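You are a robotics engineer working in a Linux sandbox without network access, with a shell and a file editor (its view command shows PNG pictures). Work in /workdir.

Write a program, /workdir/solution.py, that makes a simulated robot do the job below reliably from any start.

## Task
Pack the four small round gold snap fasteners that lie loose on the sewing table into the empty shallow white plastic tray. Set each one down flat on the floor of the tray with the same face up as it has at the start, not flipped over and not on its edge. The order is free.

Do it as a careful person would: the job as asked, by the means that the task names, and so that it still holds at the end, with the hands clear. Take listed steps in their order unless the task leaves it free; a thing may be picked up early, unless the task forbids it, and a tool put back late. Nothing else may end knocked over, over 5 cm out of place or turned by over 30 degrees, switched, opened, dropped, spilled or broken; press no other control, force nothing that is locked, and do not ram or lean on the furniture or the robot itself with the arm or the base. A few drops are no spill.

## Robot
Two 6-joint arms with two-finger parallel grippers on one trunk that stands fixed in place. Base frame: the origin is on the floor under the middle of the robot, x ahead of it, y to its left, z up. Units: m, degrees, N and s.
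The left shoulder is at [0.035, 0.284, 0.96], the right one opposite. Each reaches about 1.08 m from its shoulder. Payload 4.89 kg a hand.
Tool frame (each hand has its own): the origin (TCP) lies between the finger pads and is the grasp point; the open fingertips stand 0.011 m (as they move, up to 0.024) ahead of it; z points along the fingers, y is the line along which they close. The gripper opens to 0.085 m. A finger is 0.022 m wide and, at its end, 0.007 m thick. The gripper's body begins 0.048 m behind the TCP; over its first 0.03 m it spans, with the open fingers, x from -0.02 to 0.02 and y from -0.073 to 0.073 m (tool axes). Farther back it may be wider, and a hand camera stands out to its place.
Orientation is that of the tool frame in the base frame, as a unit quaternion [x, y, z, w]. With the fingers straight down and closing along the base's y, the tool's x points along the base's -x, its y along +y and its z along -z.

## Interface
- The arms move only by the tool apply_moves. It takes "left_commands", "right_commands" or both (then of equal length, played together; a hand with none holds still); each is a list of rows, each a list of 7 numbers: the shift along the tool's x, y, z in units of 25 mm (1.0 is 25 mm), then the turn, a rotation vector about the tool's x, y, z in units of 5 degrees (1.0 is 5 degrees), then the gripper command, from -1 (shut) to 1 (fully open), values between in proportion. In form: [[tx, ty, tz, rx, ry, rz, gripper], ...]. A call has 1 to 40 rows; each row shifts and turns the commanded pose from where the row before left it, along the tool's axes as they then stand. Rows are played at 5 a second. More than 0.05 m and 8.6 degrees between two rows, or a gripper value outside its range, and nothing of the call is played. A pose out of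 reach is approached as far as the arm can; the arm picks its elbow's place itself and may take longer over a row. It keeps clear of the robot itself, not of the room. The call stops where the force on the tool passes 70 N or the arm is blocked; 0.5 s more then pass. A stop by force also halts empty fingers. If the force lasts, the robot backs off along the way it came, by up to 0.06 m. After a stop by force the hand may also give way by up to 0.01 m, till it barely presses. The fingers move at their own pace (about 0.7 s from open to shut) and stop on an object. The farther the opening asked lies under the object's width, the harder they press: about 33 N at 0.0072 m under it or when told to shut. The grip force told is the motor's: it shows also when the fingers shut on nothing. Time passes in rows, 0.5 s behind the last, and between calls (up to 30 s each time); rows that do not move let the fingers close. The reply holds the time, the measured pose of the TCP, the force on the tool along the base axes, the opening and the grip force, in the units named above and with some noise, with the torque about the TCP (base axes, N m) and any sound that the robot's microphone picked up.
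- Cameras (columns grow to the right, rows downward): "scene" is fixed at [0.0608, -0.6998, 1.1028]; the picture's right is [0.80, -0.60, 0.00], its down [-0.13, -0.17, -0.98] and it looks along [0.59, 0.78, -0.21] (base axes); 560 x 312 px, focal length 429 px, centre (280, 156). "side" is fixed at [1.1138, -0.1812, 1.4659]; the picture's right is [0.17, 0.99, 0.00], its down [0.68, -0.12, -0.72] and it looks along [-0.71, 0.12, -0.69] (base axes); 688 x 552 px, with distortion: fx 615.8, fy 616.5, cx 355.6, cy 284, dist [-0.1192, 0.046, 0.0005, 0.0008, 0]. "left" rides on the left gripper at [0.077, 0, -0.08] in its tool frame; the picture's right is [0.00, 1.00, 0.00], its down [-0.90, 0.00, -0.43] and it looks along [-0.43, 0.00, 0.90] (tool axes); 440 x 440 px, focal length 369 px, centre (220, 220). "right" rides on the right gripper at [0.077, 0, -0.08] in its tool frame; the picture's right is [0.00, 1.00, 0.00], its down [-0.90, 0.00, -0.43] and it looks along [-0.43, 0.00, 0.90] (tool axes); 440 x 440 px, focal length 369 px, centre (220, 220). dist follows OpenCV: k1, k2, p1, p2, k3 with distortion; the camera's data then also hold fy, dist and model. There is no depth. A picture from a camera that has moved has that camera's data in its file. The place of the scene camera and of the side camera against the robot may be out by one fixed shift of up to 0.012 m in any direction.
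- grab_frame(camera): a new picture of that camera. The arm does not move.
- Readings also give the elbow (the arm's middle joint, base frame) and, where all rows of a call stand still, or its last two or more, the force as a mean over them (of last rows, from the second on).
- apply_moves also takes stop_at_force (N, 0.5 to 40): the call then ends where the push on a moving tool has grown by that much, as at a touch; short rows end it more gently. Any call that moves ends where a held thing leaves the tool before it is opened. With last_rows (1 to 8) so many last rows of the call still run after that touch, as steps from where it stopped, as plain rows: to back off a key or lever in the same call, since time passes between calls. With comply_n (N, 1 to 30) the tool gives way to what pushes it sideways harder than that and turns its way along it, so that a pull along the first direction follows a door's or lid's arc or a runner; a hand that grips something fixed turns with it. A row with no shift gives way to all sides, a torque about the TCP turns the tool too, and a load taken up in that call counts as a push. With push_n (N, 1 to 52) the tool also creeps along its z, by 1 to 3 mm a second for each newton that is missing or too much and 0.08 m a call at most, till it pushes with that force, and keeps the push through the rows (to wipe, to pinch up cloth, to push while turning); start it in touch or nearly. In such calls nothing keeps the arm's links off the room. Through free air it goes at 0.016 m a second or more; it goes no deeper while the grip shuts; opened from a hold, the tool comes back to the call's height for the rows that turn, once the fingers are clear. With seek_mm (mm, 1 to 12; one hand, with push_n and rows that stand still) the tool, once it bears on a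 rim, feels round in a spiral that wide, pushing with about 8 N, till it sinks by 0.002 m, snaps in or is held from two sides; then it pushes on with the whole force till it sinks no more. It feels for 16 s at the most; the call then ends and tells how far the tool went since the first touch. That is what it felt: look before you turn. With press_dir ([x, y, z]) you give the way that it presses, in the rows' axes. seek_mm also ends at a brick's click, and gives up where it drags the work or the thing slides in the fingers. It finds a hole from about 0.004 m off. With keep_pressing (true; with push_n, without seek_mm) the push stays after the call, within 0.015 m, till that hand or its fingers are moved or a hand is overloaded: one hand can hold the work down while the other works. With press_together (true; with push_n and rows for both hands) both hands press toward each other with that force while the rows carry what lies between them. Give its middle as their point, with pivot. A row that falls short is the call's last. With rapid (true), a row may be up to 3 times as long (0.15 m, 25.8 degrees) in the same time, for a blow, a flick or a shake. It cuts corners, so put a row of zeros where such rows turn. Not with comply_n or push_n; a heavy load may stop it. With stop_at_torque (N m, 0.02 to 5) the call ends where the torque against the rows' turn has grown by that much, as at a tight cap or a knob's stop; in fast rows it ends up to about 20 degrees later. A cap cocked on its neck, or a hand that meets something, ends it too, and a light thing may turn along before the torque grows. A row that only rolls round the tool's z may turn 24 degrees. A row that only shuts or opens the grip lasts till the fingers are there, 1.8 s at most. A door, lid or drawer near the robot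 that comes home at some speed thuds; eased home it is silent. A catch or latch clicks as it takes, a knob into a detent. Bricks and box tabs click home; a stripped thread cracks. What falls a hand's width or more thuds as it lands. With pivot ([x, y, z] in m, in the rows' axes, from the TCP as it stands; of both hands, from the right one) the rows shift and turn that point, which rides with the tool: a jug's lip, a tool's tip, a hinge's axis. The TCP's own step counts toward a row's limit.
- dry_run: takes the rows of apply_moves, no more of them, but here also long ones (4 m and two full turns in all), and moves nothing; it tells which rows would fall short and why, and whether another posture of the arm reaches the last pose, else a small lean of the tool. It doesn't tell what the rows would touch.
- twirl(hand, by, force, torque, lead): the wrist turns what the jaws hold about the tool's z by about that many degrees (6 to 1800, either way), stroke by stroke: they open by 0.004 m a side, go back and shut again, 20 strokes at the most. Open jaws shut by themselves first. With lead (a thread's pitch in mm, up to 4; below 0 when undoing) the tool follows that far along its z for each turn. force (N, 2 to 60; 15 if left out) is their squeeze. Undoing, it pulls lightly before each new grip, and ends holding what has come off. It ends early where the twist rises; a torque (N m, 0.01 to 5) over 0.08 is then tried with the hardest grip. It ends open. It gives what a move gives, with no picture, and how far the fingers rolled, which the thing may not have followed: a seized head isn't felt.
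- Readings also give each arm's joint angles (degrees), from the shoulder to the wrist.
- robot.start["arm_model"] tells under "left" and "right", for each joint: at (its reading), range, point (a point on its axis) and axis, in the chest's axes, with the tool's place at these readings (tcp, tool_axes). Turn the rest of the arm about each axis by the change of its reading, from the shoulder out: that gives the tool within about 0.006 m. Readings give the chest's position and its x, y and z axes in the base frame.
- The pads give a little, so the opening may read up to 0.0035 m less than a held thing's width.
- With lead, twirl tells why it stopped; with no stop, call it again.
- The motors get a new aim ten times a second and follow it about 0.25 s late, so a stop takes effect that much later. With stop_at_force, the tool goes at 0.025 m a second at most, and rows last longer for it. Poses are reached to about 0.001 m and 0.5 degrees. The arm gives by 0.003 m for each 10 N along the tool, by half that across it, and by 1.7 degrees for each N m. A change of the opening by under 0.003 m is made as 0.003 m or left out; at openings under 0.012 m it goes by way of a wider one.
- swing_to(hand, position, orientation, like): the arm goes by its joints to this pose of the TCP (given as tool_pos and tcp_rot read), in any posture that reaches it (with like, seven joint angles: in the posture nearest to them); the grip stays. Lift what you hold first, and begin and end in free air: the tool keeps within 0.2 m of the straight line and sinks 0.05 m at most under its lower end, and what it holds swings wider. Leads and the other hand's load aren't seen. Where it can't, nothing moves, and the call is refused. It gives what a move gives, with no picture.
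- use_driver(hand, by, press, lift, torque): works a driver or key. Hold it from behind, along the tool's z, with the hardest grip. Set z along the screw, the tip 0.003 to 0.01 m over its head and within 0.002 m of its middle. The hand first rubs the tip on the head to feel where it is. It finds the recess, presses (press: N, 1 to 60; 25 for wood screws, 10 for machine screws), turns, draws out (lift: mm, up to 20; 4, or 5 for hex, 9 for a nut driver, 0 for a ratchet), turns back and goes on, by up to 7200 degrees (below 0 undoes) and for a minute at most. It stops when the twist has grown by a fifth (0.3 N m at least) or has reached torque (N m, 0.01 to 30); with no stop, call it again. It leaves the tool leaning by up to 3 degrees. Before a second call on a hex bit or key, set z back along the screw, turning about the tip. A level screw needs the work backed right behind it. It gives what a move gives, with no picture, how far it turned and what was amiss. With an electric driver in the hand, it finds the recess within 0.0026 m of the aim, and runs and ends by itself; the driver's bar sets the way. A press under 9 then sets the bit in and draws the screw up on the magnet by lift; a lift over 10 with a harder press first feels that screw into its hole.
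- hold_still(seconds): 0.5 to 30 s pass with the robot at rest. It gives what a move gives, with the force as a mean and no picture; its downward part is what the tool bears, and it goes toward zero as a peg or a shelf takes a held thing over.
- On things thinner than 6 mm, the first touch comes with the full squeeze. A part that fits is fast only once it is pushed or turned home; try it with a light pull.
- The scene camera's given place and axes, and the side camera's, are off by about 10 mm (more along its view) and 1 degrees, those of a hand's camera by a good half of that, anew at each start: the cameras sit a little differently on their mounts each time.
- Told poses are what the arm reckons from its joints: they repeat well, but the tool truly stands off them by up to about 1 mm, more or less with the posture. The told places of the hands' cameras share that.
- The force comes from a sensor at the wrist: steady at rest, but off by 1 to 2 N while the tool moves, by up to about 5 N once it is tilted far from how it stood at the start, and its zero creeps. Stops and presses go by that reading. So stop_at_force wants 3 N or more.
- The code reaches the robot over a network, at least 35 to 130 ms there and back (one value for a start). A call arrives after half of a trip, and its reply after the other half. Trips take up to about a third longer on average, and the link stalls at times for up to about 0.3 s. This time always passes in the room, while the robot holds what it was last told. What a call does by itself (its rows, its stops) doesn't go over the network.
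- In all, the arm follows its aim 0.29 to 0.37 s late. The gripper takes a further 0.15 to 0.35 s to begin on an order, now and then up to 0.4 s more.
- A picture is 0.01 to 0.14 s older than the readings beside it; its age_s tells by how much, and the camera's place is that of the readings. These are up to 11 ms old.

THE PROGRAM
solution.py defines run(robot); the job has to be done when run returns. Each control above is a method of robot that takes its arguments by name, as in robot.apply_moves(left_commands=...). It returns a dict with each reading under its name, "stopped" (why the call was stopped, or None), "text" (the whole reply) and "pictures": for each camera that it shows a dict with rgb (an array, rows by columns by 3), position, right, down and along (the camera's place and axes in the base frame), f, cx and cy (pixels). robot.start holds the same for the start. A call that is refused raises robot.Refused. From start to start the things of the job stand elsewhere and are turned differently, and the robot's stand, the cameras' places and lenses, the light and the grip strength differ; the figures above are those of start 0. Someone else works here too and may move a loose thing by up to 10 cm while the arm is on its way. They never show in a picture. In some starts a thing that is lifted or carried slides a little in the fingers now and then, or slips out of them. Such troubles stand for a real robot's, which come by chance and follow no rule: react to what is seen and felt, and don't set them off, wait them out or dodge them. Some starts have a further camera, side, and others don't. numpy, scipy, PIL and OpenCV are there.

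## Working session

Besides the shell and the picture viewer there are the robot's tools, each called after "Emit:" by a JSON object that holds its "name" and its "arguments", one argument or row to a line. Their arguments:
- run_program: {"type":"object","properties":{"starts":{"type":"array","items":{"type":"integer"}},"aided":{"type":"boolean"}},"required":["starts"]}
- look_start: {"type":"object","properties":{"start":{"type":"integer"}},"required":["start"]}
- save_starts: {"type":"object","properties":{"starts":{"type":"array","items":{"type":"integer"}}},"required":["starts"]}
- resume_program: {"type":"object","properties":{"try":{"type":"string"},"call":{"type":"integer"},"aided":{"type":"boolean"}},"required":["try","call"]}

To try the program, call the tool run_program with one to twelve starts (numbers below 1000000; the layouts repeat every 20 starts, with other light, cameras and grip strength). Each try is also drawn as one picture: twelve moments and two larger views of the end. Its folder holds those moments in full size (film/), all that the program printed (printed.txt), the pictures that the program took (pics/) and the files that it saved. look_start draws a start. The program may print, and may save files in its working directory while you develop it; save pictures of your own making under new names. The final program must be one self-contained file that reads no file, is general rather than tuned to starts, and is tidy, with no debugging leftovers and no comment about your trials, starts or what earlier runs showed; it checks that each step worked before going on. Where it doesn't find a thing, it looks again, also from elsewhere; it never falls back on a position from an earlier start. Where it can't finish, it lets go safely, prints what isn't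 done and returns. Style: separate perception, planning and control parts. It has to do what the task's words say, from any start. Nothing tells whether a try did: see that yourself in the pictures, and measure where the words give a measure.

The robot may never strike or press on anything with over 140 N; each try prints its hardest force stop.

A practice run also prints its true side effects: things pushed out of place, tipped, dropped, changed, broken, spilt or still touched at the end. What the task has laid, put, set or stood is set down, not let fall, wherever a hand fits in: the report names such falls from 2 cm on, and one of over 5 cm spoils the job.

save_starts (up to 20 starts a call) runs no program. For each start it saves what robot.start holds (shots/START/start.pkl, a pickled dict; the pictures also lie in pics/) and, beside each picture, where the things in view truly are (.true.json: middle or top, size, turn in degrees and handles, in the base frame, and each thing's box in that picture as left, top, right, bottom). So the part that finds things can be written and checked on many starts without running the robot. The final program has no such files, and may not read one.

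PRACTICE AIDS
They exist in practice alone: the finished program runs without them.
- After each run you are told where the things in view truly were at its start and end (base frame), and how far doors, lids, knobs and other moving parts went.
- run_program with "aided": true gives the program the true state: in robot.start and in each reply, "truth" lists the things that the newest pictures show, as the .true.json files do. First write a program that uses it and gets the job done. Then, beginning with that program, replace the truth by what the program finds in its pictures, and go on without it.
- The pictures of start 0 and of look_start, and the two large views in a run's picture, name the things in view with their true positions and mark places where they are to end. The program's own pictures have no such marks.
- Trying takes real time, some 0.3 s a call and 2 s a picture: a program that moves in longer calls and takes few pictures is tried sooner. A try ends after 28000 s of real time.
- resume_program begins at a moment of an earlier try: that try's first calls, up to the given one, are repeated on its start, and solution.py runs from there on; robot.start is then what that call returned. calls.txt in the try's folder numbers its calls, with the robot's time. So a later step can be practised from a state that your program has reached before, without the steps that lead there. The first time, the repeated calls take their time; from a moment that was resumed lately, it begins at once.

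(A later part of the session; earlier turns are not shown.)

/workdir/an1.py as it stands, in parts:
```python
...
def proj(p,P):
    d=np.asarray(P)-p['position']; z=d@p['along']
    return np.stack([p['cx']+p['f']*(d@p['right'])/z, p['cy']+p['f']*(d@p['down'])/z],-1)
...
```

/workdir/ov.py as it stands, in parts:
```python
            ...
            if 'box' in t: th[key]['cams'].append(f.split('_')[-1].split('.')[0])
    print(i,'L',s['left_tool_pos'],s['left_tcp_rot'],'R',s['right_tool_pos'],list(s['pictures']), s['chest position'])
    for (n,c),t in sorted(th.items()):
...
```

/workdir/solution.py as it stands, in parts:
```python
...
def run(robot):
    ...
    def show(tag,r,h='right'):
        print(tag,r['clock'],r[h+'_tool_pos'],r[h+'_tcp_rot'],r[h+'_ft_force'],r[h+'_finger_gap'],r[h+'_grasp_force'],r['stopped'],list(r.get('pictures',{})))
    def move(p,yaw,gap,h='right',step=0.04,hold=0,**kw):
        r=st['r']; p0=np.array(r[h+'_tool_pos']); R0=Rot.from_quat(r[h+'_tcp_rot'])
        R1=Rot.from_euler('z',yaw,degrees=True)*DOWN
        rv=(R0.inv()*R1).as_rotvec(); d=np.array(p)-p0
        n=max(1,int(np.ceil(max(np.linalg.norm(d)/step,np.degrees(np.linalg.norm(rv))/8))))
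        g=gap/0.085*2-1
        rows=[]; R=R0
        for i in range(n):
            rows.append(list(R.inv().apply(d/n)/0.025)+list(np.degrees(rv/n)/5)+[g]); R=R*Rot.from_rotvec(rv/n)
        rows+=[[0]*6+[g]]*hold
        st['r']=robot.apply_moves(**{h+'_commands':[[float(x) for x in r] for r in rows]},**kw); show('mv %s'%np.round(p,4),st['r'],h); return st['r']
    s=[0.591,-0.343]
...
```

View /workdir/pics/a.png

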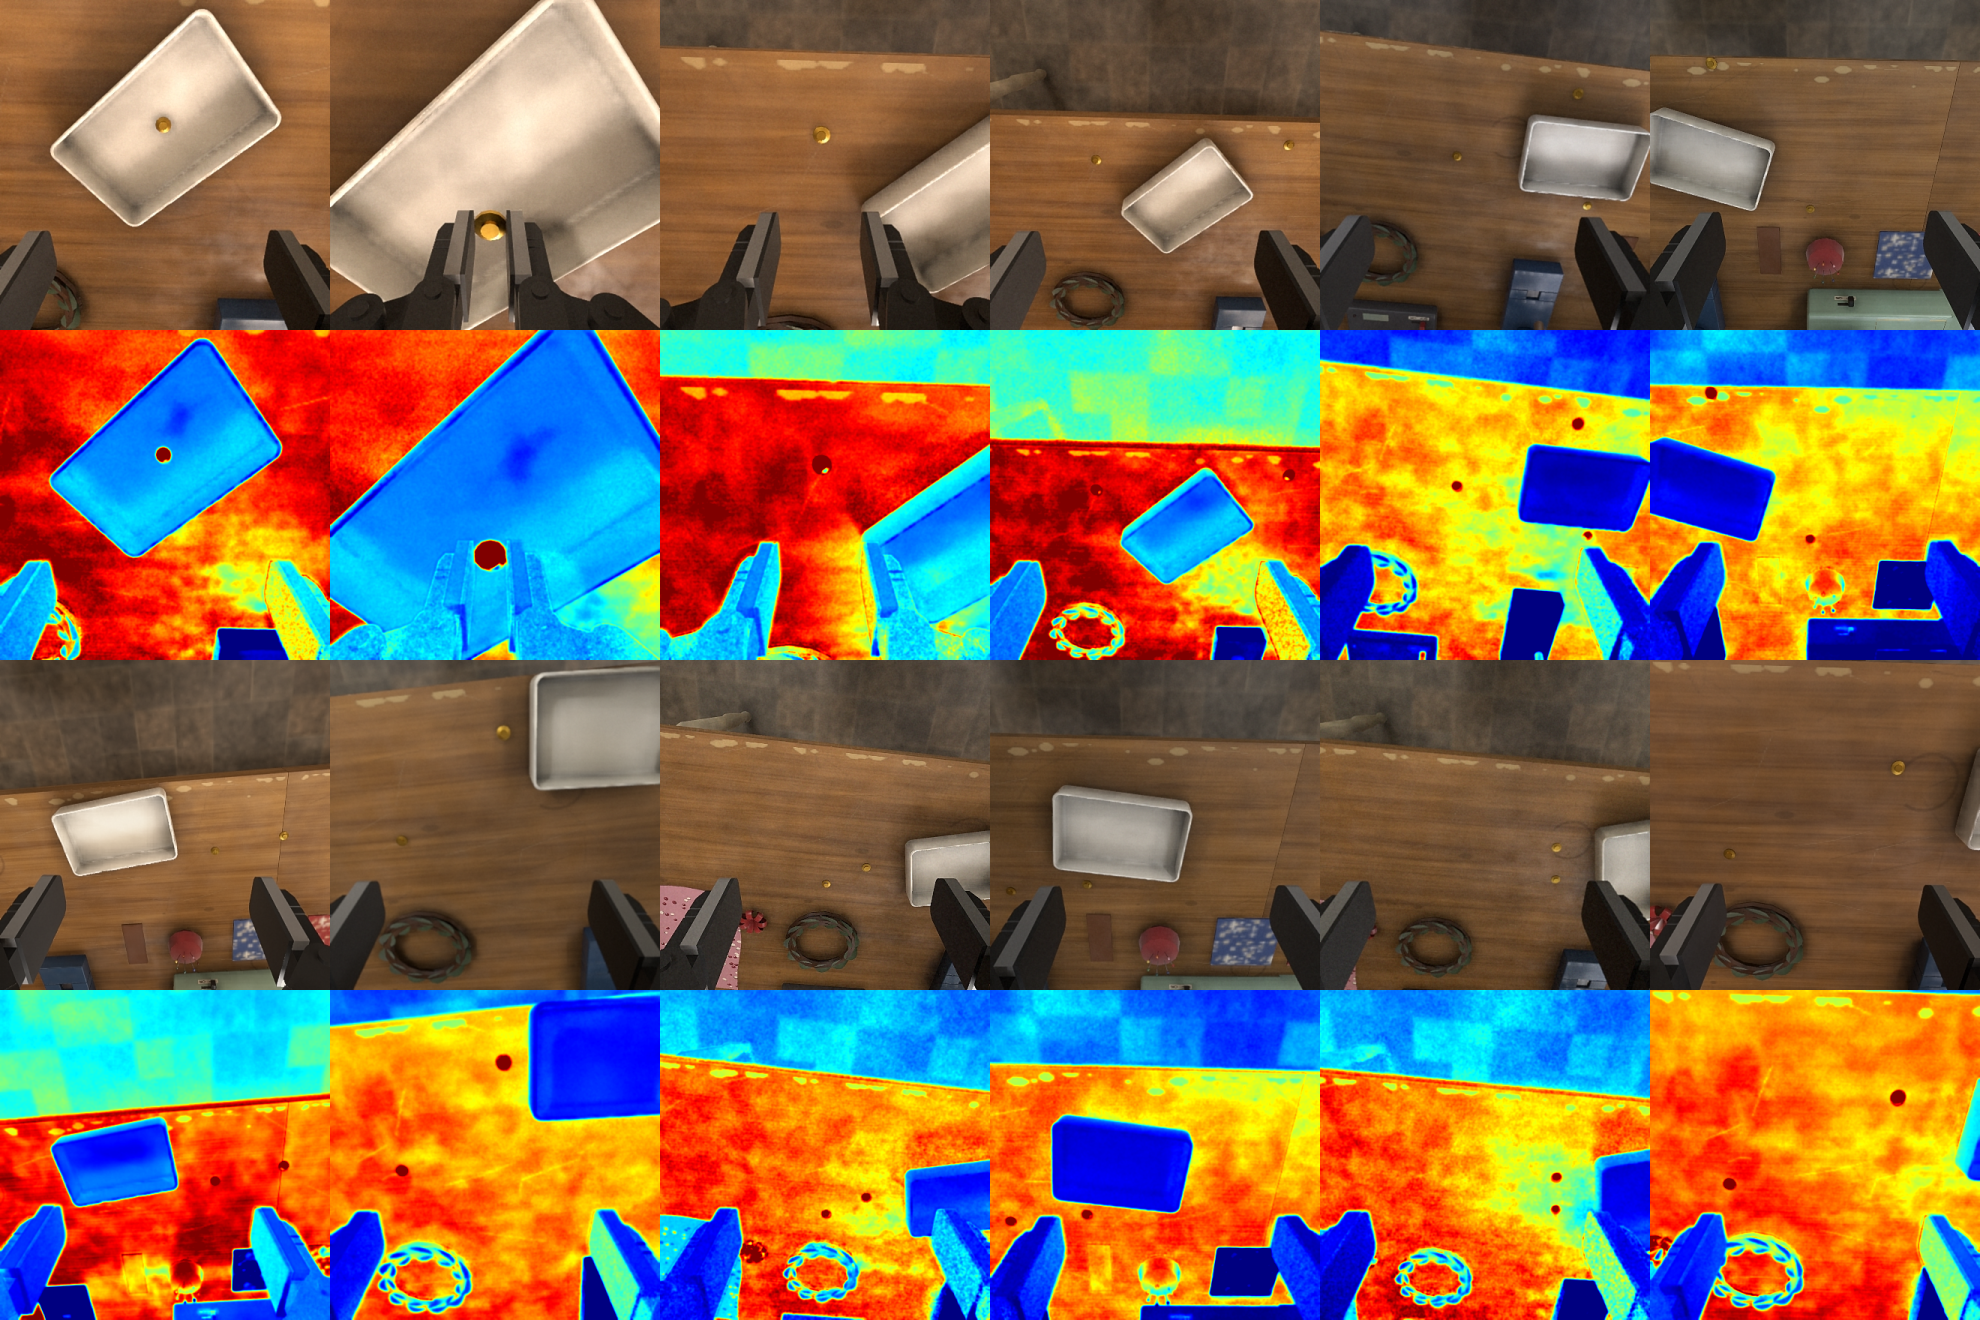

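```bash
mkdir -p /workdir/dev; cd /workdir; cat > dev/core.py <<'E'
"""Pack four gold snap fasteners into a white tray, each flat and with its first face up.

Perception finds the table, the snaps and the tray in the hand cameras' pictures.
Planning picks the arm, the grasp and the place. Control moves the arms.
The job at the end joins the three and checks every step. Units: m, degrees, N.
"""
from dataclasses import dataclass
from itertools import combinations

import cv2
import numpy as np
from scipy.optimize import least_squares
from scipy.spatial.transform import Rotation

# The things of the job.
SNAP_COUNT = 4
SNAP_RADIUS = 0.0075
SNAP_HEIGHT = 0.005
RIM_HEIGHT = 0.001                       # height of a lying snap's outline
STUD_RADIUS = 0.004
TRAY_HALF = np.array([0.085, 0.055])     # half length and half width at the rim
TRAY_HEIGHT = 0.035
TRAY_FLOOR = 0.004
TRAY_WALL = 0.006                        # wall and its slope, seen from above

# The robot.
SIDES = {"left": 1.0, "right": -1.0}
FULL_GAP = 0.085
TIP = 0.024                              # nearly shut fingertips stand this far ahead of the TCP
FINGER_HALF_WIDTH = 0.011
FINGER_END = 0.008                       # a finger's thickness at its end ...
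FINGER_ROOT = 0.022                      # ... and as far up as the tray is high
REACH = 0.875                            # from the arm's first axis, fingers pointing down

# Openings, and heights of the fingertips over the table.
PICK_GAP = 0.030
HOLD_GAP = 0.007
RELEASE_GAP = 0.024
CARRY_HEIGHT = TRAY_HEIGHT + 0.011
CLOSE_HEIGHT = 0.052
TRAVEL_HEIGHT = 0.13
OVERVIEW_HEIGHT = 0.17
TOUCH_FORCE = 4.0


def turn2(yaw):
    """The 2 x 2 matrix of a turn in the table's plane."""
    c, s = np.cos(np.radians(yaw)), np.sin(np.radians(yaw))
    return np.array([[c, -s], [s, c]])


def at_height(xy, z):
    """Points of the plane, set at the height z."""
    xy = np.asarray(xy, float)
    return np.concatenate([xy, np.broadcast_to(z, xy.shape[:-1])[..., None]], axis=-1)


def distance(a, b):
    return np.linalg.norm(np.asarray(a) - np.asarray(b), axis=-1)


# ======================================================================================
# Perception
# ======================================================================================

class View:
    """One picture of a hand camera, with the geometry that ties it to the base frame."""

    def __init__(self, picture, mount, gap):
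        self.mount, self.gap = mount, gap
        self.told_place = np.array(picture["position"], float)
        self.told_axes = np.array([picture[k] for k in ("right", "down", "along")], float)
        self.focal = float(picture["f"])
        self.centre = np.array([picture["cx"], picture["cy"]], float) - 0.5
        rgb = np.asarray(picture["rgb"], np.float32)
        self.size = np.array(rgb.shape[1::-1])
        red, green, blue = cv2.split(np.log(cv2.GaussianBlur(rgb, (0, 0), 0.7) + 8))
        self.light, self.blue = green, blue
        self.gold = 2 * green - red - blue      # high on gold; low on wood, white and grey
        self.warm = red - blue                  # high on wood; low on white and grey
        self.reddish = red - green

    def pose(self, error=None):
        """The camera's place and axes, set right by the error of its mount."""
        error = self.mount.error if error is None else error
        axes = Rotation.from_rotvec(error[3:]).as_matrix() @ self.told_axes
        return self.told_place + error[:3] @ self.told_axes, axes

    def project(self, points, error=None):
        place, axes = self.pose(error)
        local = (points - place) @ axes.T
        return self.centre + self.focal * local[..., :2] / np.maximum(local[..., 2:], 1e-3)

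    def on_plane(self, pixels, z):
        """Where the rays through these pixels meet the level plane at the height z."""
        place, axes = self.pose()
        rays = at_height((np.asarray(pixels, float) - self.centre) / self.focal, 1.0) @ axes
        return place[:2] + rays[..., :2] * (z - place[2]) / np.minimum(rays[..., 2:], -1e-3)

    def shows(self, pixels):
        """Whether these pixels lie in the picture and clear of the fingers."""
        inside = np.all((pixels >= 1) & (pixels <= self.size - 2), axis=-1)
        slope = (pixels - self.centre) / self.focal
        return inside & ((slope[..., 1] < 0.11) | (np.abs(slope[..., 0]) < 4 * self.gap - 0.05))

    def sample(self, channel, points):
        """A channel's values at a two-dimensional array of points."""
        pixels = self.project(points).astype(np.float32)
        return cv2.remap(channel, pixels, None, cv2.INTER_LINEAR, borderMode=cv2.BORDER_REPLICATE)


def square_grid(half, step):
    """Offsets (rows x columns x 2) that cover a square round the origin."""
    ticks = np.arange(-round(half / step), round(half / step) + 1) * step
    return np.stack(np.meshgrid(ticks, ticks, indexing="ij"), axis=-1)


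class Mount:
    """How far a hand camera sits off its told pose, learnt from snaps seen from several sides."""

    SPREAD = np.array([0.006] * 3 + [np.radians(0.5)] * 3)
    PIXEL_NOISE = 0.6

    def __init__(self):
        self.error = np.zeros(6)
        self.tracks = []

    @property
    def known(self):
        return bool(self.tracks)

    def learn(self, track, table_z):
        """Add the sightings of one resting snap; False if they don't agree with each other."""
        error, misfit = self._solve(self.tracks + [track], table_z)
        if misfit > 2.5 or np.abs(error / self.SPREAD).max() > 4:
            return False
        self.error = error
        self.tracks.append(track)
        return True

    def refit(self, table_z):
        if self.known:
            self.error, _ = self._solve(self.tracks, table_z)

    def _solve(self, tracks, table_z):
        def residuals(x):
            places = at_height(x[6:].reshape(-1, 2), table_z + RIM_HEIGHT)
            misses = [(snap.view.project(place, x[:6]) - snap.pixel) / self.PIXEL_NOISE
                      for place, track in zip(places, tracks) for snap in track]
            return np.concatenate([x[:6] / self.SPREAD] + misses)

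        first = np.concatenate([self.error] + [track[-1].xy for track in tracks])
        fit = least_squares(residuals, first, x_scale=0.005)
        return fit.x[:6], np.abs(fit.fun[6:]).max() * self.PIXEL_NOISE


def find_table_height(views):
    """The level at which each camera's pictures of the wood grain cover each other best."""
    grid = square_grid(0.6, 0.003)[125:275] + [0.62, 0.0]

    def grain(view, z):
        points = at_height(grid, z)
        light = view.sample(view.light, points)
        wood = view.sample(view.warm, points) > np.median(view.warm) - 0.2
        detail = np.clip(light - cv2.GaussianBlur(light, (0, 0), 3), -0.06, 0.06)
        return detail, wood & view.shows(view.project(points))

    def agreement(z):
        maps = [(view.mount, *grain(view, z)) for view in views]
        total = 0.0
        for (mount_a, a, ok_a), (mount_b, b, ok_b) in combinations(maps, 2):
            both = ok_a & ok_b
            if mount_a is mount_b and both.sum() > 500:
                total += np.corrcoef(a[both], b[both])[0, 1]
        return total

    top = min(view.told_place[2] for view in views) - 0.15
    rough = max(np.arange(top - 0.35, top, 0.005), key=agreement)
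    return float(max(rough + np.arange(-0.004, 0.0041, 0.001), key=agreement))


@dataclass(eq=False)
class Snap:
    """One sighting of a snap."""
    view: View
    pixel: np.ndarray
    z: float            # the surface it lies on
    cover: float        # gold area seen, as a share of a lying snap's

    @property
    def xy(self):
        return self.view.on_plane(self.pixel, self.z + RIM_HEIGHT)

    @property
    def whole(self):
        return 0.8 < self.cover < 1.35


def gold_share(view):
    """For each pixel, 0 to 1: how much of it is gold."""
    share = np.clip((view.gold - np.median(view.gold) - 0.17) / 0.24, 0, 1)
    return (share * (view.reddish > 0) * (view.reddish < 0.75)).astype(np.float32)


def find_snaps(view, z):
    """The small gold discs in a picture, taken to lie on a surface at the height z."""
    step = 0.0005
    offsets = square_grid(0.03, step)
    disc = (np.linalg.norm(square_grid(SNAP_RADIUS, step), axis=-1) <= SNAP_RADIUS).astype(np.float32)
    share = gold_share(view)
    count, labels, stats, middles = cv2.connectedComponentsWithStats((share > 0.5).astype(np.uint8))
    snaps = []
    for label in range(1, count):
        middle = view.on_plane(middles[label], z + RIM_HEIGHT)
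        if stats[label, cv2.CC_STAT_AREA] < 15 or distance(middle, view.told_place[:2]) > 0.6:
            continue
        blob = (labels == label).astype(np.uint8)
        outline, _ = cv2.findContours(blob, cv2.RETR_EXTERNAL, cv2.CHAIN_APPROX_SIMPLE)
        cv2.drawContours(blob, outline, -1, 1, cv2.FILLED)
        filled = np.maximum(share * cv2.dilate(blob, np.ones((3, 3))), cv2.erode(blob, np.ones((3, 3))))
        grid = middle + offsets
        points = at_height(grid, z + RIM_HEIGHT)
        pixels = view.project(points)
        patch = view.sample(filled, points) * np.all((pixels >= 0) & (pixels < view.size), axis=-1)
        if patch.sum() > (SNAP_COUNT + 0.5) * disc.sum():
            continue
        for _ in range(max(1, round(patch.sum() / disc.sum() - 0.1))):
            fit = cv2.filter2D(patch, -1, disc)
            near = distance(grid, grid[np.unravel_index(fit.argmax(), fit.shape)]) < 1.25 * SNAP_RADIUS
            cover = patch[near].sum() / disc.sum()
            if cover < 0.25:
                break
            xy = np.average(grid[near], axis=0, weights=patch[near])
            snaps.append(Snap(view, view.project(at_height(xy, z + RIM_HEIGHT)), z, float(cover)))
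            patch[near] = 0
    return snaps


@dataclass
class Tray:
    xy: np.ndarray
    yaw: float

    def local(self, xy):
        return (np.asarray(xy) - self.xy) @ turn2(self.yaw)

    def world(self, local):
        return self.xy + np.asarray(local) @ turn2(self.yaw).T

    def outside(self, xy):
        """How far points lie outside the rim (below zero: inside)."""
        over = np.abs(self.local(xy)) - TRAY_HALF
        return np.linalg.norm(np.maximum(over, 0), axis=-1) + np.minimum(over.max(axis=-1), 0)

    def holds(self, xy):
        return bool(self.outside(xy) < 0)


def tray_outline(view, tray, table_z):
    """Points on the tray's outline as this camera sees it, and their outward directions.

    On a side whose outer wall faces the camera the outline is the wall's foot, else its rim.
    """
    camera = tray.local(view.pose()[0][:2])
    points, normals = [], []
    for axis in (0, 1):
        along = np.arange(-TRAY_HALF[1 - axis] + 0.013, TRAY_HALF[1 - axis] - 0.012, 0.004)
        for sign in (-1, 1):
            foot = sign * camera[axis] > TRAY_HALF[axis] + 0.02
            local = np.zeros((len(along), 2))
            local[:, 1 - axis] = along
            local[:, axis] = sign * (TRAY_HALF[axis] - 0.003 * foot)
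            points.append(at_height(tray.world(local), table_z + (0.002 if foot else TRAY_HEIGHT - 0.001)))
            normals.append(np.tile(sign * turn2(tray.yaw)[:, axis], (len(along), 1)))
    return np.concatenate(points), np.concatenate(normals)


def fit_tray(view, tray, table_z):
    """Pull a guess of the tray onto the white-to-wood edges near it.

    Returns the tray, the share of its outline in view and the share of that which fits.
    """
    seen = support = 0.0
    for span in (0.022, 0.014, 0.008, 0.005, 0.005):
        points, normals = tray_outline(view, tray, table_z)
        shifts = np.arange(-span - 0.002, span + 0.0021, 0.001)
        lines = points[:, None] + at_height(normals, 0.0)[:, None] * shifts[None, :, None]
        shown = view.shows(view.project(points))
        warm = view.sample(view.warm - 0.2 * view.blue, lines)
        rise = (warm[:, 4:] - warm[:, :-4]) * view.shows(view.project(lines[:, 2:-2]))
        miss = shifts[2:-2][rise.argmax(axis=1)]
        edge = shown & (rise.max(axis=1) > 0.15)
        if edge.sum() < 8:
            return tray, shown.mean(), 0.0
        arms = points[edge, :2] - tray.xy
        design = np.column_stack([normals[edge], arms[:, 0] * normals[edge, 1] - arms[:, 1] * normals[edge, 0]])
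        move = least_squares(lambda x: np.append(design @ x - miss[edge], x * [0.1, 0.1, 0.01]),
                             np.zeros(3), loss="soft_l1", f_scale=0.001, x_scale=[1, 1, 15]).x
        tray = Tray(tray.xy + move[:2], tray.yaw + np.degrees(move[2]))
        seen = shown.mean()
        support = (np.abs(design @ move - miss[edge]) < 0.004).sum() / shown.sum()
    return tray, seen, support


def find_tray(view, table_z):
    """The best fit of the tray to a large white patch: (tray, share in view, share that fits)."""
    rows, columns = np.indices(view.warm.shape)
    shown = view.shows(np.stack([columns, rows], axis=-1))
    wood = shown & (view.warm > np.percentile(view.warm[shown], 70))
    white = (shown & (view.warm < np.median(view.warm[wood]) - 0.35) & (view.warm > -0.2)
             & (view.blue > np.median(view.blue[wood]) + 0.4) & (np.abs(view.gold) < 0.18))
    white = cv2.morphologyEx(white.astype(np.uint8), cv2.MORPH_OPEN, np.ones((5, 5)))
    outlines, _ = cv2.findContours(white, cv2.RETR_EXTERNAL, cv2.CHAIN_APPROX_SIMPLE)
    fits = [(None, 0.0, 0.0)]
    for outline in outlines:
        plan = view.on_plane(outline[:, 0], table_z + 0.7 * TRAY_HEIGHT).astype(np.float32)
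        if len(plan) < 4 or not 0.2 < cv2.contourArea(plan) / (4 * TRAY_HALF.prod()) < 1.8:
            continue
        middle, sides, angle = cv2.minAreaRect(plan * 1000)
        for yaw, size in ((angle, sides), (angle + 90, sides[::-1])):
            slack = np.maximum(TRAY_HALF - np.array(size) / 2000, 0)
            shifts = {tuple(slack * (slack > 0.008) * (a, b)) for a in (-1, 1) for b in (-1, 1)}
            fits += [fit_tray(view, Tray(np.array(middle) / 1000 + turn2(yaw) @ shift, yaw), table_z)
                     for shift in shifts]
    return max(fits, key=lambda fit: fit[1] * fit[2] ** 3)


# ======================================================================================
# Planning
# ======================================================================================

@dataclass
class Spot:
    """Where the fingertips come down, and the hand's turn (0: closing along the base's y)."""
    xy: np.ndarray
    yaw: float
    room: float = 0.0


YAWS = np.arange(-90.0, 90.1, 7.5)


def room_for_fingers(xy, yaw, gap, tray, others):
    """For each place, the least clearance of the opened fingers from the tray's walls and other snaps."""
    xy = np.atleast_2d(xy)
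    axes = turn2(yaw)
    root = gap / 2 + FINGER_ROOT
    ring = np.array([(a * FINGER_HALF_WIDTH, b * root) for a in (-1, 1) for b in np.linspace(-1, 1, 9)])
    outside = tray.outside(xy[:, None] + ring @ axes.T)
    room = np.where(tray.outside(xy) < 0, -outside.max(axis=1) - TRAY_WALL, outside.min(axis=1))
    for other in others:
        over = np.abs((other - xy) @ axes) - [FINGER_HALF_WIDTH, gap / 2 + FINGER_END]
        apart = np.linalg.norm(np.maximum(over, 0), axis=1) + np.minimum(over.max(axis=1), 0)
        room = np.minimum(room, apart - SNAP_RADIUS)
    return room


def plan_grasp(xy, tray, others, failed_yaws):
    """The grasp with room for the fingers that is best centred and least turned."""
    def merit(option):
        spot, shift = option
        tried = sum(abs(spot.yaw - yaw) < 25 for yaw in failed_yaws)
        return min(spot.room, 0.012) - 0.002 * abs(spot.yaw) / 90 - 0.7 * abs(shift) - 0.004 * tried

    options = []
    for yaw in YAWS:
        for shift in (0.0, -0.003, 0.003, -0.006, 0.006):
            place = xy + turn2(yaw)[:, 0] * shift
            options.append((Spot(place, yaw, room_for_fingers(place, yaw, PICK_GAP, tray, others)[0]), shift))
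    return max(options, key=merit)[0]


def plan_place(tray, others, base):
    """A free spot on the tray's floor within the arm's reach, in two rows of two where that fits."""
    local = square_grid(0.054, 0.003).reshape(-1, 2)
    local = local[np.abs(local[:, 1]) < 0.028]
    places = tray.world(local)
    off_pattern = distance(np.abs(local), [0.027, 0.018])
    reach = distance(places, base)
    best, best_merit = None, -np.inf
    for yaw in YAWS:
        room = room_for_fingers(places, yaw, RELEASE_GAP, tray, others)
        merit = np.minimum(room, 0.012) - 0.1 * off_pattern - 0.001 * abs(yaw) / 90 + 0.002 * reach
        merit[(reach > REACH) | (room < 0.004)] = -np.inf
        index = merit.argmax()
        if merit[index] > best_merit:
            best, best_merit = Spot(places[index], yaw, room[index]), merit[index]
    return best


def plan_relay(xy, tray, others, bases):
    """A free spot on the table, between a snap and the tray, that both arms reach."""
    places = xy + np.linspace(0, 1, 80)[:, None] * (tray.xy - xy)
    room = room_for_fingers(places, 0.0, PICK_GAP, tray, others)
    reach = np.max([distance(places, base) for base in bases], axis=0)
    reach[(room < 0.02) | (tray.outside(places) < 0)] = np.inf
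    index = reach.argmin()
    return Spot(places[index], 0.0, room[index]) if reach[index] < REACH else None


def within_reach(xy, base, reach):
    """The point itself, or the nearest one that is no farther than reach from the arm's base."""
    return base + (xy - base) * min(1.0, reach / distance(xy, base))


# ======================================================================================
# Control
# ======================================================================================

def hand_turn(yaw):
    """The tool's orientation with the fingers down, turned about the vertical."""
    return Rotation.from_euler("z", yaw, degrees=True) * Rotation.from_quat([0, 1, 0, 0])


class Arm:
    """One arm with its gripper and camera. Places are those of the fingertips."""

    def __init__(self, robot, side):
        self.robot, self.side = robot, side
        self.reading = robot.start
        self.mount = Mount()
        first_axis = robot.start["arm_model"][side]["point"][0]
        self.base = (np.array(robot.start["chest position"]) + first_axis)[:2]
        self.aim, self.aim_turn, self.aim_gap = self.tips, self.turn, self.gap

    @property
    def turn(self):
        return Rotation.from_quat(self.reading[self.side + "_tcp_rot"])

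    @property
    def tips(self):
        return np.array(self.reading[self.side + "_tool_pos"]) + self.turn.apply([0, 0, TIP])

    @property
    def gap(self):
        return float(self.reading[self.side + "_finger_gap"])

    @property
    def holding(self):
        return self.aim_gap == HOLD_GAP and abs(self.gap - 2 * SNAP_RADIUS) < 0.0035

    def look(self):
        picture = self.robot.grab_frame(camera=self.side)["pictures"][self.side]
        return View(picture, self.mount, self.gap)

    def move(self, place, turn=None, gap=None, step=0.04):
        """Go along a straight line, starting and ending gently. True if the hand got there."""
        turn = self.aim_turn if turn is None else turn
        self.aim_gap = self.aim_gap if gap is None else gap
        angle = np.degrees((self.aim_turn.inv() * turn).magnitude())
        count = int(np.ceil(np.pi / 2 * max(distance(place, self.aim) / step, angle / 8, 0.1)))
        shares = (1 - np.cos(np.linspace(0, np.pi, count + 1)[1:])) / 2
        return self._follow(np.array(place, float), turn, np.append(shares, 1.0))

    def lower(self, z, step):
        """Go straight down until the hand touches something or is at z. True if it touched."""
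        count = max(1, int(np.ceil((self.aim[2] - z) / step)))
        shares = np.append(np.linspace(0, 1, count + 1)[1:], 1.0)
        self._follow(at_height(self.aim[:2], z), self.aim_turn, shares, stop_at_force=TOUCH_FORCE)
        return self.reading["stopped"] is not None

    def rise(self, z, step=0.02):
        """Go straight up to z, unless the hand is higher already."""
        return self.aim[2] >= z - 0.001 or self.move(at_height(self.aim[:2], z), step=step)

    def grip(self, gap):
        """Set the opening and wait for the fingers."""
        self.aim_gap = gap
        self._follow(self.aim, self.aim_turn, np.ones(6))

    def _follow(self, place, turn, shares, **options):
        """Play the poses that lie at these shares of the way from the present aim to the new one."""
        swing = (self.aim_turn.inv() * turn).as_rotvec()
        shares = np.append(0.0, shares)
        turns = self.aim_turn * Rotation.from_rotvec(shares[:, None] * swing)
        tcps = self.aim + shares[:, None] * (place - self.aim) - turns.apply([0, 0, TIP])
        rows = np.column_stack([turns[:-1].inv().apply(np.diff(tcps, axis=0)) / 0.025,
                                np.degrees(np.diff(shares)[:, None] * swing) / 5,
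                                np.full(len(shares) - 1, np.clip(2 * self.aim_gap / FULL_GAP - 1, -1, 1))])
        for first in range(0, len(rows), 40):
            commands = {self.side + "_commands": rows[first:first + 40].tolist()}
            self.reading = self.robot.apply_moves(**commands, **options)
            if self.reading["stopped"]:
                break
        arrived = not self.reading["stopped"] and distance(self.tips, place) < 0.004
        self.aim = place if arrived else self.tips
        self.aim_turn = turn if np.degrees((self.turn.inv() * turn).magnitude()) < 1.5 else self.turn
        return arrived


# ======================================================================================
# The job
# ======================================================================================

class Setback(Exception):
    """A step didn't work; the job looks again and goes on from what it sees."""


class Job:
    def __init__(self, robot):
        self.arms = {side: Arm(robot, side) for side in SIDES}
        self.first_views = [View(robot.start["pictures"][side], arm.mount, arm.gap)
                            for side, arm in self.arms.items()]
        self.table_z = None
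        self.table_felt = False
        self.tray = None
        self.snaps = []
        self.failed_grasps = []

    # ---- what is known ----

    def loose(self):
        return [snap for snap in self.snaps if not self.tray.holds(snap.xy)]

    def packed(self):
        return [snap for snap in self.snaps if self.tray.holds(snap.xy)]

    def others(self, xy=None):
        return [snap.xy for snap in self.snaps if xy is None or distance(snap.xy, xy) > SNAP_RADIUS]

    def note_snaps(self, view):
        """Take over the snaps that a picture shows, and forget those that it shows to be gone."""
        found = find_snaps(view, self.table_z)
        for snap in found:
            if self.tray and self.tray.holds(snap.xy):
                snap.z = self.table_z + TRAY_FLOOR
        for old in list(self.snaps):
            twins = [new for new in found if distance(new.xy, old.xy) < (0.022 if old.view.mount is not view.mount or not view.mount.known else 0.012)]
            if twins or self.in_plain_view(view, old.xy):
                self.snaps.remove(old)
        self.snaps += found
        return found

    def in_plain_view(self, view, xy):
        points = at_height(xy + square_grid(0.015, 0.015).reshape(-1, 2), self.table_z)
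        if not view.shows(view.project(points)).all():
            return False
        if self.tray is None:
            return True
        through_rim = view.on_plane(view.project(points), self.table_z + TRAY_HEIGHT)
        return bool(np.all((self.tray.outside(through_rim) < 0) == self.tray.holds(xy)))

    # ---- looking ----

    def survey(self):
        views = list(self.first_views)
        for side, arm in self.arms.items():
            arm.move([0.50, 0.42 * SIDES[side], 1.08], hand_turn(0), FULL_GAP)
        for side, arm in self.arms.items():
            views.append(arm.look())
            arm.move([0.56, 0.13 * SIDES[side], 1.08], hand_turn(0), FULL_GAP)
            views.append(arm.look())
            self.park(arm)
        self.table_z = find_table_height(views)
        self.tray = max((find_tray(view, self.table_z) for view in views), key=lambda fit: fit[1] * fit[2] ** 3)[0]
        for view in views:
            self.note_snaps(view)

    def park(self, arm):
        if self.table_z is not None:
            arm.rise(self.table_z + TRAVEL_HEIGHT)
        arm.move([0.44, 0.50 * SIDES[arm.side], 1.08], hand_turn(0))

    def take_turn(self, arm):
        for other in self.arms.values():
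            if other is not arm and distance(other.aim[:2], [0.44, 0.50 * SIDES[other.side]]) > 0.02:
                self.park(other)

    def look_from(self, arm, xy, height, yaw=0.0, gap=None):
        arm.rise(self.table_z + min(height, TRAVEL_HEIGHT))
        place = at_height(within_reach(xy, arm.base, REACH - 0.15 * max(0, height - 0.05)), self.table_z + height)
        if not arm.move(place, hand_turn(yaw), gap):
            raise Setback("the %s arm didn't get to its viewpoint" % arm.side)
        return arm.look()

    def look_at_tray(self, arm):
        for _ in range(3):
            view = self.look_from(arm, self.tray.xy - [0.02, 0], OVERVIEW_HEIGHT)
            tray, seen, support = find_tray(view, self.table_z)
            if tray is None or support < 0.6:
                break
            self.tray = tray
            if seen > 0.6 and support > 0.8:
                self.note_snaps(view)
                return
        raise Setback("the tray isn't where it was")

    def sight(self, arm, xy, height, yaw, radius):
        """Look from above xy; the snap nearest to it."""
        found = self.note_snaps(self.look_from(arm, xy, height, yaw, PICK_GAP))
        snap = min(found, key=lambda snap: distance(snap.xy, xy), default=None)
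        if snap is None or distance(snap.xy, xy) > radius:
            raise Setback("the snap isn't where it was")
        return snap

    # ---- handling ----

    def pick(self, arm, xy):
        track = [self.sight(arm, xy, TRAVEL_HEIGHT, 0.0, 0.03)]
        xy = track[-1].xy
        failed = [yaw for place, yaw in self.failed_grasps if distance(place, xy) < 0.02]
        yaw = plan_grasp(xy, self.tray, self.others(xy), failed).yaw
        if not arm.mount.known:
            for side_yaw in np.clip(yaw, -50, 50) + np.array([-40, 40]):
                track.append(self.sight(arm, xy, CLOSE_HEIGHT + 0.01, side_yaw, 0.025))
        track.append(self.sight(arm, xy, CLOSE_HEIGHT, yaw, 0.025))
        if not arm.mount.learn(track, self.table_z):
            raise Setback("the snap moved while it was looked at")
        xy = track[-1].xy
        spot = plan_grasp(xy, self.tray, self.others(xy), failed)
        arm.move(at_height(spot.xy, arm.aim[2]), hand_turn(spot.yaw))
        surface = track[-1].z
        if arm.lower(surface + 0.012, 0.005) or not arm.lower(surface - 0.012, 0.0015):
            raise Setback("the fingers didn't come down on the table")
        if not self.table_felt:
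            self.table_z += arm.tips[2] - surface
            self.table_felt = True
            for each in self.arms.values():
                each.mount.refit(self.table_z)
            for snap in self.snaps:
                snap.z += arm.tips[2] - surface
        arm.look()
        arm.move(arm.aim + [0, 0, 0.001])
        arm.grip(HOLD_GAP)
        if not arm.holding:
            self.failed_grasps.append((xy, spot.yaw))
            arm.grip(PICK_GAP)
            raise Setback("the fingers shut beside the snap")
        self.snaps = [snap for snap in self.snaps if distance(snap.xy, xy) > SNAP_RADIUS]
        arm.rise(self.table_z + CARRY_HEIGHT, 0.012)

    def check_hold(self, arm):
        if not arm.holding:
            arm.grip(PICK_GAP)
            view = arm.look()
            self.note_snaps(view)
            self.note_snaps(self.look_from(arm, arm.aim[:2], TRAVEL_HEIGHT))
            raise Setback("the snap slipped out of the fingers")

    def put_in_tray(self, arm):
        for _ in range(4):
            self.check_hold(arm)
            spot = plan_place(self.tray, self.others(), arm.base)
            arm.move(at_height(spot.xy, self.table_z + CARRY_HEIGHT), hand_turn(spot.yaw), step=0.03)
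            self.check_hold(arm)
            view = arm.look()
            tray, seen, support = fit_tray(view, self.tray, self.table_z)
            if support > 0.7 and distance(tray.xy, self.tray.xy) < 0.006:
                break
            self.look_at_tray(arm)
        floor = self.table_z + TRAY_FLOOR
        touched = arm.lower(floor + 0.008, 0.005) or arm.lower(floor - 0.005, 0.0015)
        self.check_hold(arm)
        arm.grip(RELEASE_GAP)
        self.note_snaps(self.look_from(arm, arm.aim[:2], CLOSE_HEIGHT, spot.yaw))
        self.look_at_tray(arm)

    def choose_arm(self, xy):
        return min(self.arms.values(), key=lambda arm: max(distance(xy, arm.base), distance(self.tray.xy, arm.base) - 0.05))

    def run(self):
        self.survey()
        for _ in range(12):
            loose = self.loose()
            if not loose:
                break
            snap = min(loose, key=lambda snap: (self.choose_arm(snap.xy).side, -snap.cover))
            arm = self.choose_arm(snap.xy)
            try:
                self.take_turn(arm)
                self.pick(arm, snap.xy)
                self.put_in_tray(arm)
            except Setback as setback:
                print("Setback:", setback)
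        for arm in self.arms.values():
            self.park(arm)
        print("packed", len(self.packed()), "loose", len(self.loose()))


def run(robot):
    Job(robot).run()
E
cat > dev/log.py <<'E'


# ---------------- development logging ----------------
import pickle as _pickle
class _Spy:
    def __init__(self, robot):
        self.r=robot; self.start=robot.start; self.Refused=robot.Refused; self.n=0; self.log=[]; self.job=None
    def __getattr__(self, name):
        fn=getattr(self.r,name)
        def call(**kw):
            out=fn(**kw); self.n+=1
            if name=='grab_frame':
                side=kw['camera']; arm=self.job.arms.get(side) if self.job else None
                tr=[t for t in out.get('truth',[]) if t['name'] in('snap fastener','pod tray') and 'centre' in t]
                import sys
                st=[]; f=sys._getframe(1)
                while f and len(st)<5: st.append(f.f_code.co_name); f=f.f_back
                self.log.append(dict(n=self.n,side=side,pic=out['pictures'][side],truth=tr,gap=arm.gap if arm else None,err=arm.mount.error.copy() if arm else None,tips=arm.tips if arm else None,table_z=self.job.table_z,stack=st))
                print(self.n,'look',side,st[1:4],[(t['centre'],t['tilt']) for t in tr if 'box' in t and t['name']=='snap fastener'])
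            elif name!='dry_run':
                side='left' if 'left_commands' in kw else 'right'
                extra=[l for l in out['text'].split('\n') if not l.startswith(('left','right','clock','chest','stopped'))]
                print(self.n,out['clock'],side,len(kw.get(side+'_commands',[])),out[side+'_tool_pos'],'gap',out[side+'_finger_gap'],out[side+'_grasp_force'],'F',out[side+'_ft_force'],(out['stopped'] or '')[:110],[e[:100] for e in extra] or '')
            return out
        return call
def _trace(name):
    fn=globals()[name]
    def w(*a,**k):
        out=fn(*a,**k); print('   ',name,'->',out); return out
    globals()[name]=w
for _n in ('find_table_height','find_tray','plan_grasp','plan_place','plan_relay'): _trace(_n)
Snap.__repr__=lambda s:'Snap(%.4f,%.4f c%.2f)'%(*s.xy,s.cover)
_trace('find_snaps')
np.set_printoptions(precision=4,suppress=True,legacy='1.25')
def run(robot):
    spy=_Spy(robot); job=Job(spy); spy.job=job
    try: (dev_main(job) if 'dev_main' in globals() else job.run())
    finally:
        print('table',job.table_z,'mounts',[(a.mount.error[:3]*1000,np.degrees(a.mount.error[3:])) for a in job.arms.values()])
        _pickle.dump(spy.log,open('looks.pkl','wb'))
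E
cat dev/core.py dev/log.py > solution.py
cat > dev/t1.py <<'E'
import sys; sys.path.insert(0,'/workdir/dev')
from core import *
import pickle,json,time
np.set_printoptions(precision=4,suppress=True,legacy='1.25')
for i in range(20):
    s=pickle.load(open(f'/workdir/shots/{i}/start.pkl','rb'))
    for c in('left','right'):
        v=View(s['pictures'][c],Mount(),0.085)
        th=json.load(open(f'/workdir/shots/{i}/pics/000_{c}.true.json'))['things']
        T=[t for t in th if t['name']=='snap fastener']
        t0=time.time(); f=find_snaps(v,0.8); t1=time.time(); tr=find_tray(v,0.8); t2=time.time()
        tt=[t for t in th if t['name']=='pod tray' and 'centre' in t]
        print(i,c,'true',sum('box' in t for t in T),[(round(min(distance(x.xy,t['centre'][:2]) for t in T)*1000,1),round(x.cover,2)) for x in f],'tray',None if tr[0] is None else (((tr[0].xy-tt[0]['centre'][:2])*1000).round(1),round((tr[0].yaw-tt[0]['yaw']+90)%180-90,1),round(tr[1],2),round(tr[2],2)) if tt else tr,'%.2f %.2f'%(t1-t0,t2-t1))
E
python3 dev/t1.py
```

```text
0 left true 2 [(1.5, 0.94), (3.3, 0.92)] tray None 0.02 0.02
0 right true 2 [(4.7, 1.1), (6.1, 1.14), (372.3, 0.3)] tray (array([ 4.8, -0.9]), 1.4, 0.95, 0.62) 0.01 0.05
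1 left true 2 [(4.1, 0.93), (1.8, 0.97)] tray None 0.01 0.01
1 right true 2 [(5.5, 1.02), (7.1, 1.04)] tray None 0.01 0.01
2 left true 2 [(9.1, 0.64), (1.6, 1.03)] tray None 0.01 0.01
2 right true 2 [(5.5, 1.05), (6.5, 0.99)] tray (array([-0.5, -8.3]), -0.2, 0.68, 1.0) 0.01 0.05
3 left true 2 [(9.1, 1.12), (0.3, 1.08)] tray None 0.01 0.01
3 right true 2 [(4.4, 0.95), (5.2, 0.88)] tray (array([0.8, 0.9]), -0.2, 0.36, 1.0) 0.01 0.05
4 left true 2 [(1.0, 0.98)] tray None 0.01 0.02
4 right true 2 [(8.8, 1.1), (14.8, 0.97)] tray None 0.01 0.01
5 left true 2 [(4.5, 1.05), (4.2, 0.91)] tray (array([-2.9,  0.4]), -0.4, 0.42, 1.0) 0.01 0.07
5 right true 3 [(2.4, 1.03), (3.3, 0.98), (2.3, 0.94)] tray (array([-2.3, -3.5]), 0.8, 0.86, 0.92) 0.01 0.04
6 left true 2 [(5.2, 1.03), (6.3, 0.94)] tray (array([-0.6,  7.3]), 0.2, 0.69, 1.0) 0.01 0.04
6 right true 2 [(5.7, 1.1), (5.1, 1.02)] tray (array([-41.4, -14.8]), 89.6, 0.45, 0.74) 0.01 0.08
7 left true 2 [(2.1, 1.04), (1.1, 1.03)] tray None 0.01 0.01
7 right true 1 [(5.1, 1.07)] tray (array([-47.6,   2.2]), 89.1, 0.42, 0.82) 0.01 0.05
8 left true 2 [(9.0, 1.08), (7.3, 0.34)] tray None 0.01 0.01
8 right true 2 [(3.5, 1.02), (7.3, 1.02)] tray None 0.01 0.01
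9 left true 1 [(9.6, 1.02)] tray None 0.01 0.01
9 right true 2 [(1.8, 1.03), (6.9, 0.93)] tray (array([36.9, -9.1]), 89.1, 0.19, 1.0) 0.01 0.07
10 left true 2 [(9.8, 1.1), (6.5, 1.03)] tray (array([ 0.9, -2. ]), -0.3, 0.93, 1.0) 0.01 0.04
10 right true 2 [(13.5, 1.09), (8.2, 0.93)] tray None 0.01 0.01
11 left true 1 [(11.2, 0.83)] tray None 0.01 0.01
11 right true 2 [(6.0, 1.08), (11.0, 1.04)] tray None 0.01 0.01
12 left true 1 [(1.9, 1.13)] tray None 0.01 0.01
12 right true 2 [(2.0, 0.97), (1.2, 0.93)] tray None 0.01 0.01
13 left true 2 [(2.6, 0.97), (2.4, 1.05)] tray None 0.01 0.01
13 right true 2 [(7.2, 1.01), (7.3, 0.96)] tray None 0.01 0.01
14 left true 2 [(9.3, 1.15), (7.1, 1.06)] tray (array([-9.1,  9. ]), -0.2, 0.35, 1.0) 0.01 0.07
14 right true 2 [(4.7, 1.03), (5.8, 0.96)] tray None 0.01 0.01
15 left true 2 [(7.2, 1.07), (7.7, 1.04)] tray (array([ 1.6, -2. ]), -0.1, 0.29, 1.0) 0.01 0.05
15 right true 2 [(5.4, 0.96), (4.1, 1.01)] tray None 0.01 0.01
16 left true 2 [(6.4, 0.97), (5.8, 1.04)] tray None 0.01 0.01
16 right true 0 [] tray (array([ 28.2, -27.1]), -89.1, 0.44, 0.79) 0.00 0.05
17 left true 1 [(3.3, 1.05)] tray None 0.01 0.01
17 right true 2 [(2.9, 0.34), (4.8, 0.95)] tray None 0.01 0.01
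18 left true 2 [(6.2, 1.13), (8.3, 1.11)] tray (array([3. , 1.7]), -0.8, 0.95, 0.96) 0.01 0.09
18 right true 2 [(0.5, 0.97), (4.0, 0.95)] tray None 0.01 0.01
19 left true 1 [(10.4, 0.89)] tray None 0.01 0.01
19 right true 2 [(2.2, 1.05), (4.4, 1.02)] tray None 0.01 0.01
```

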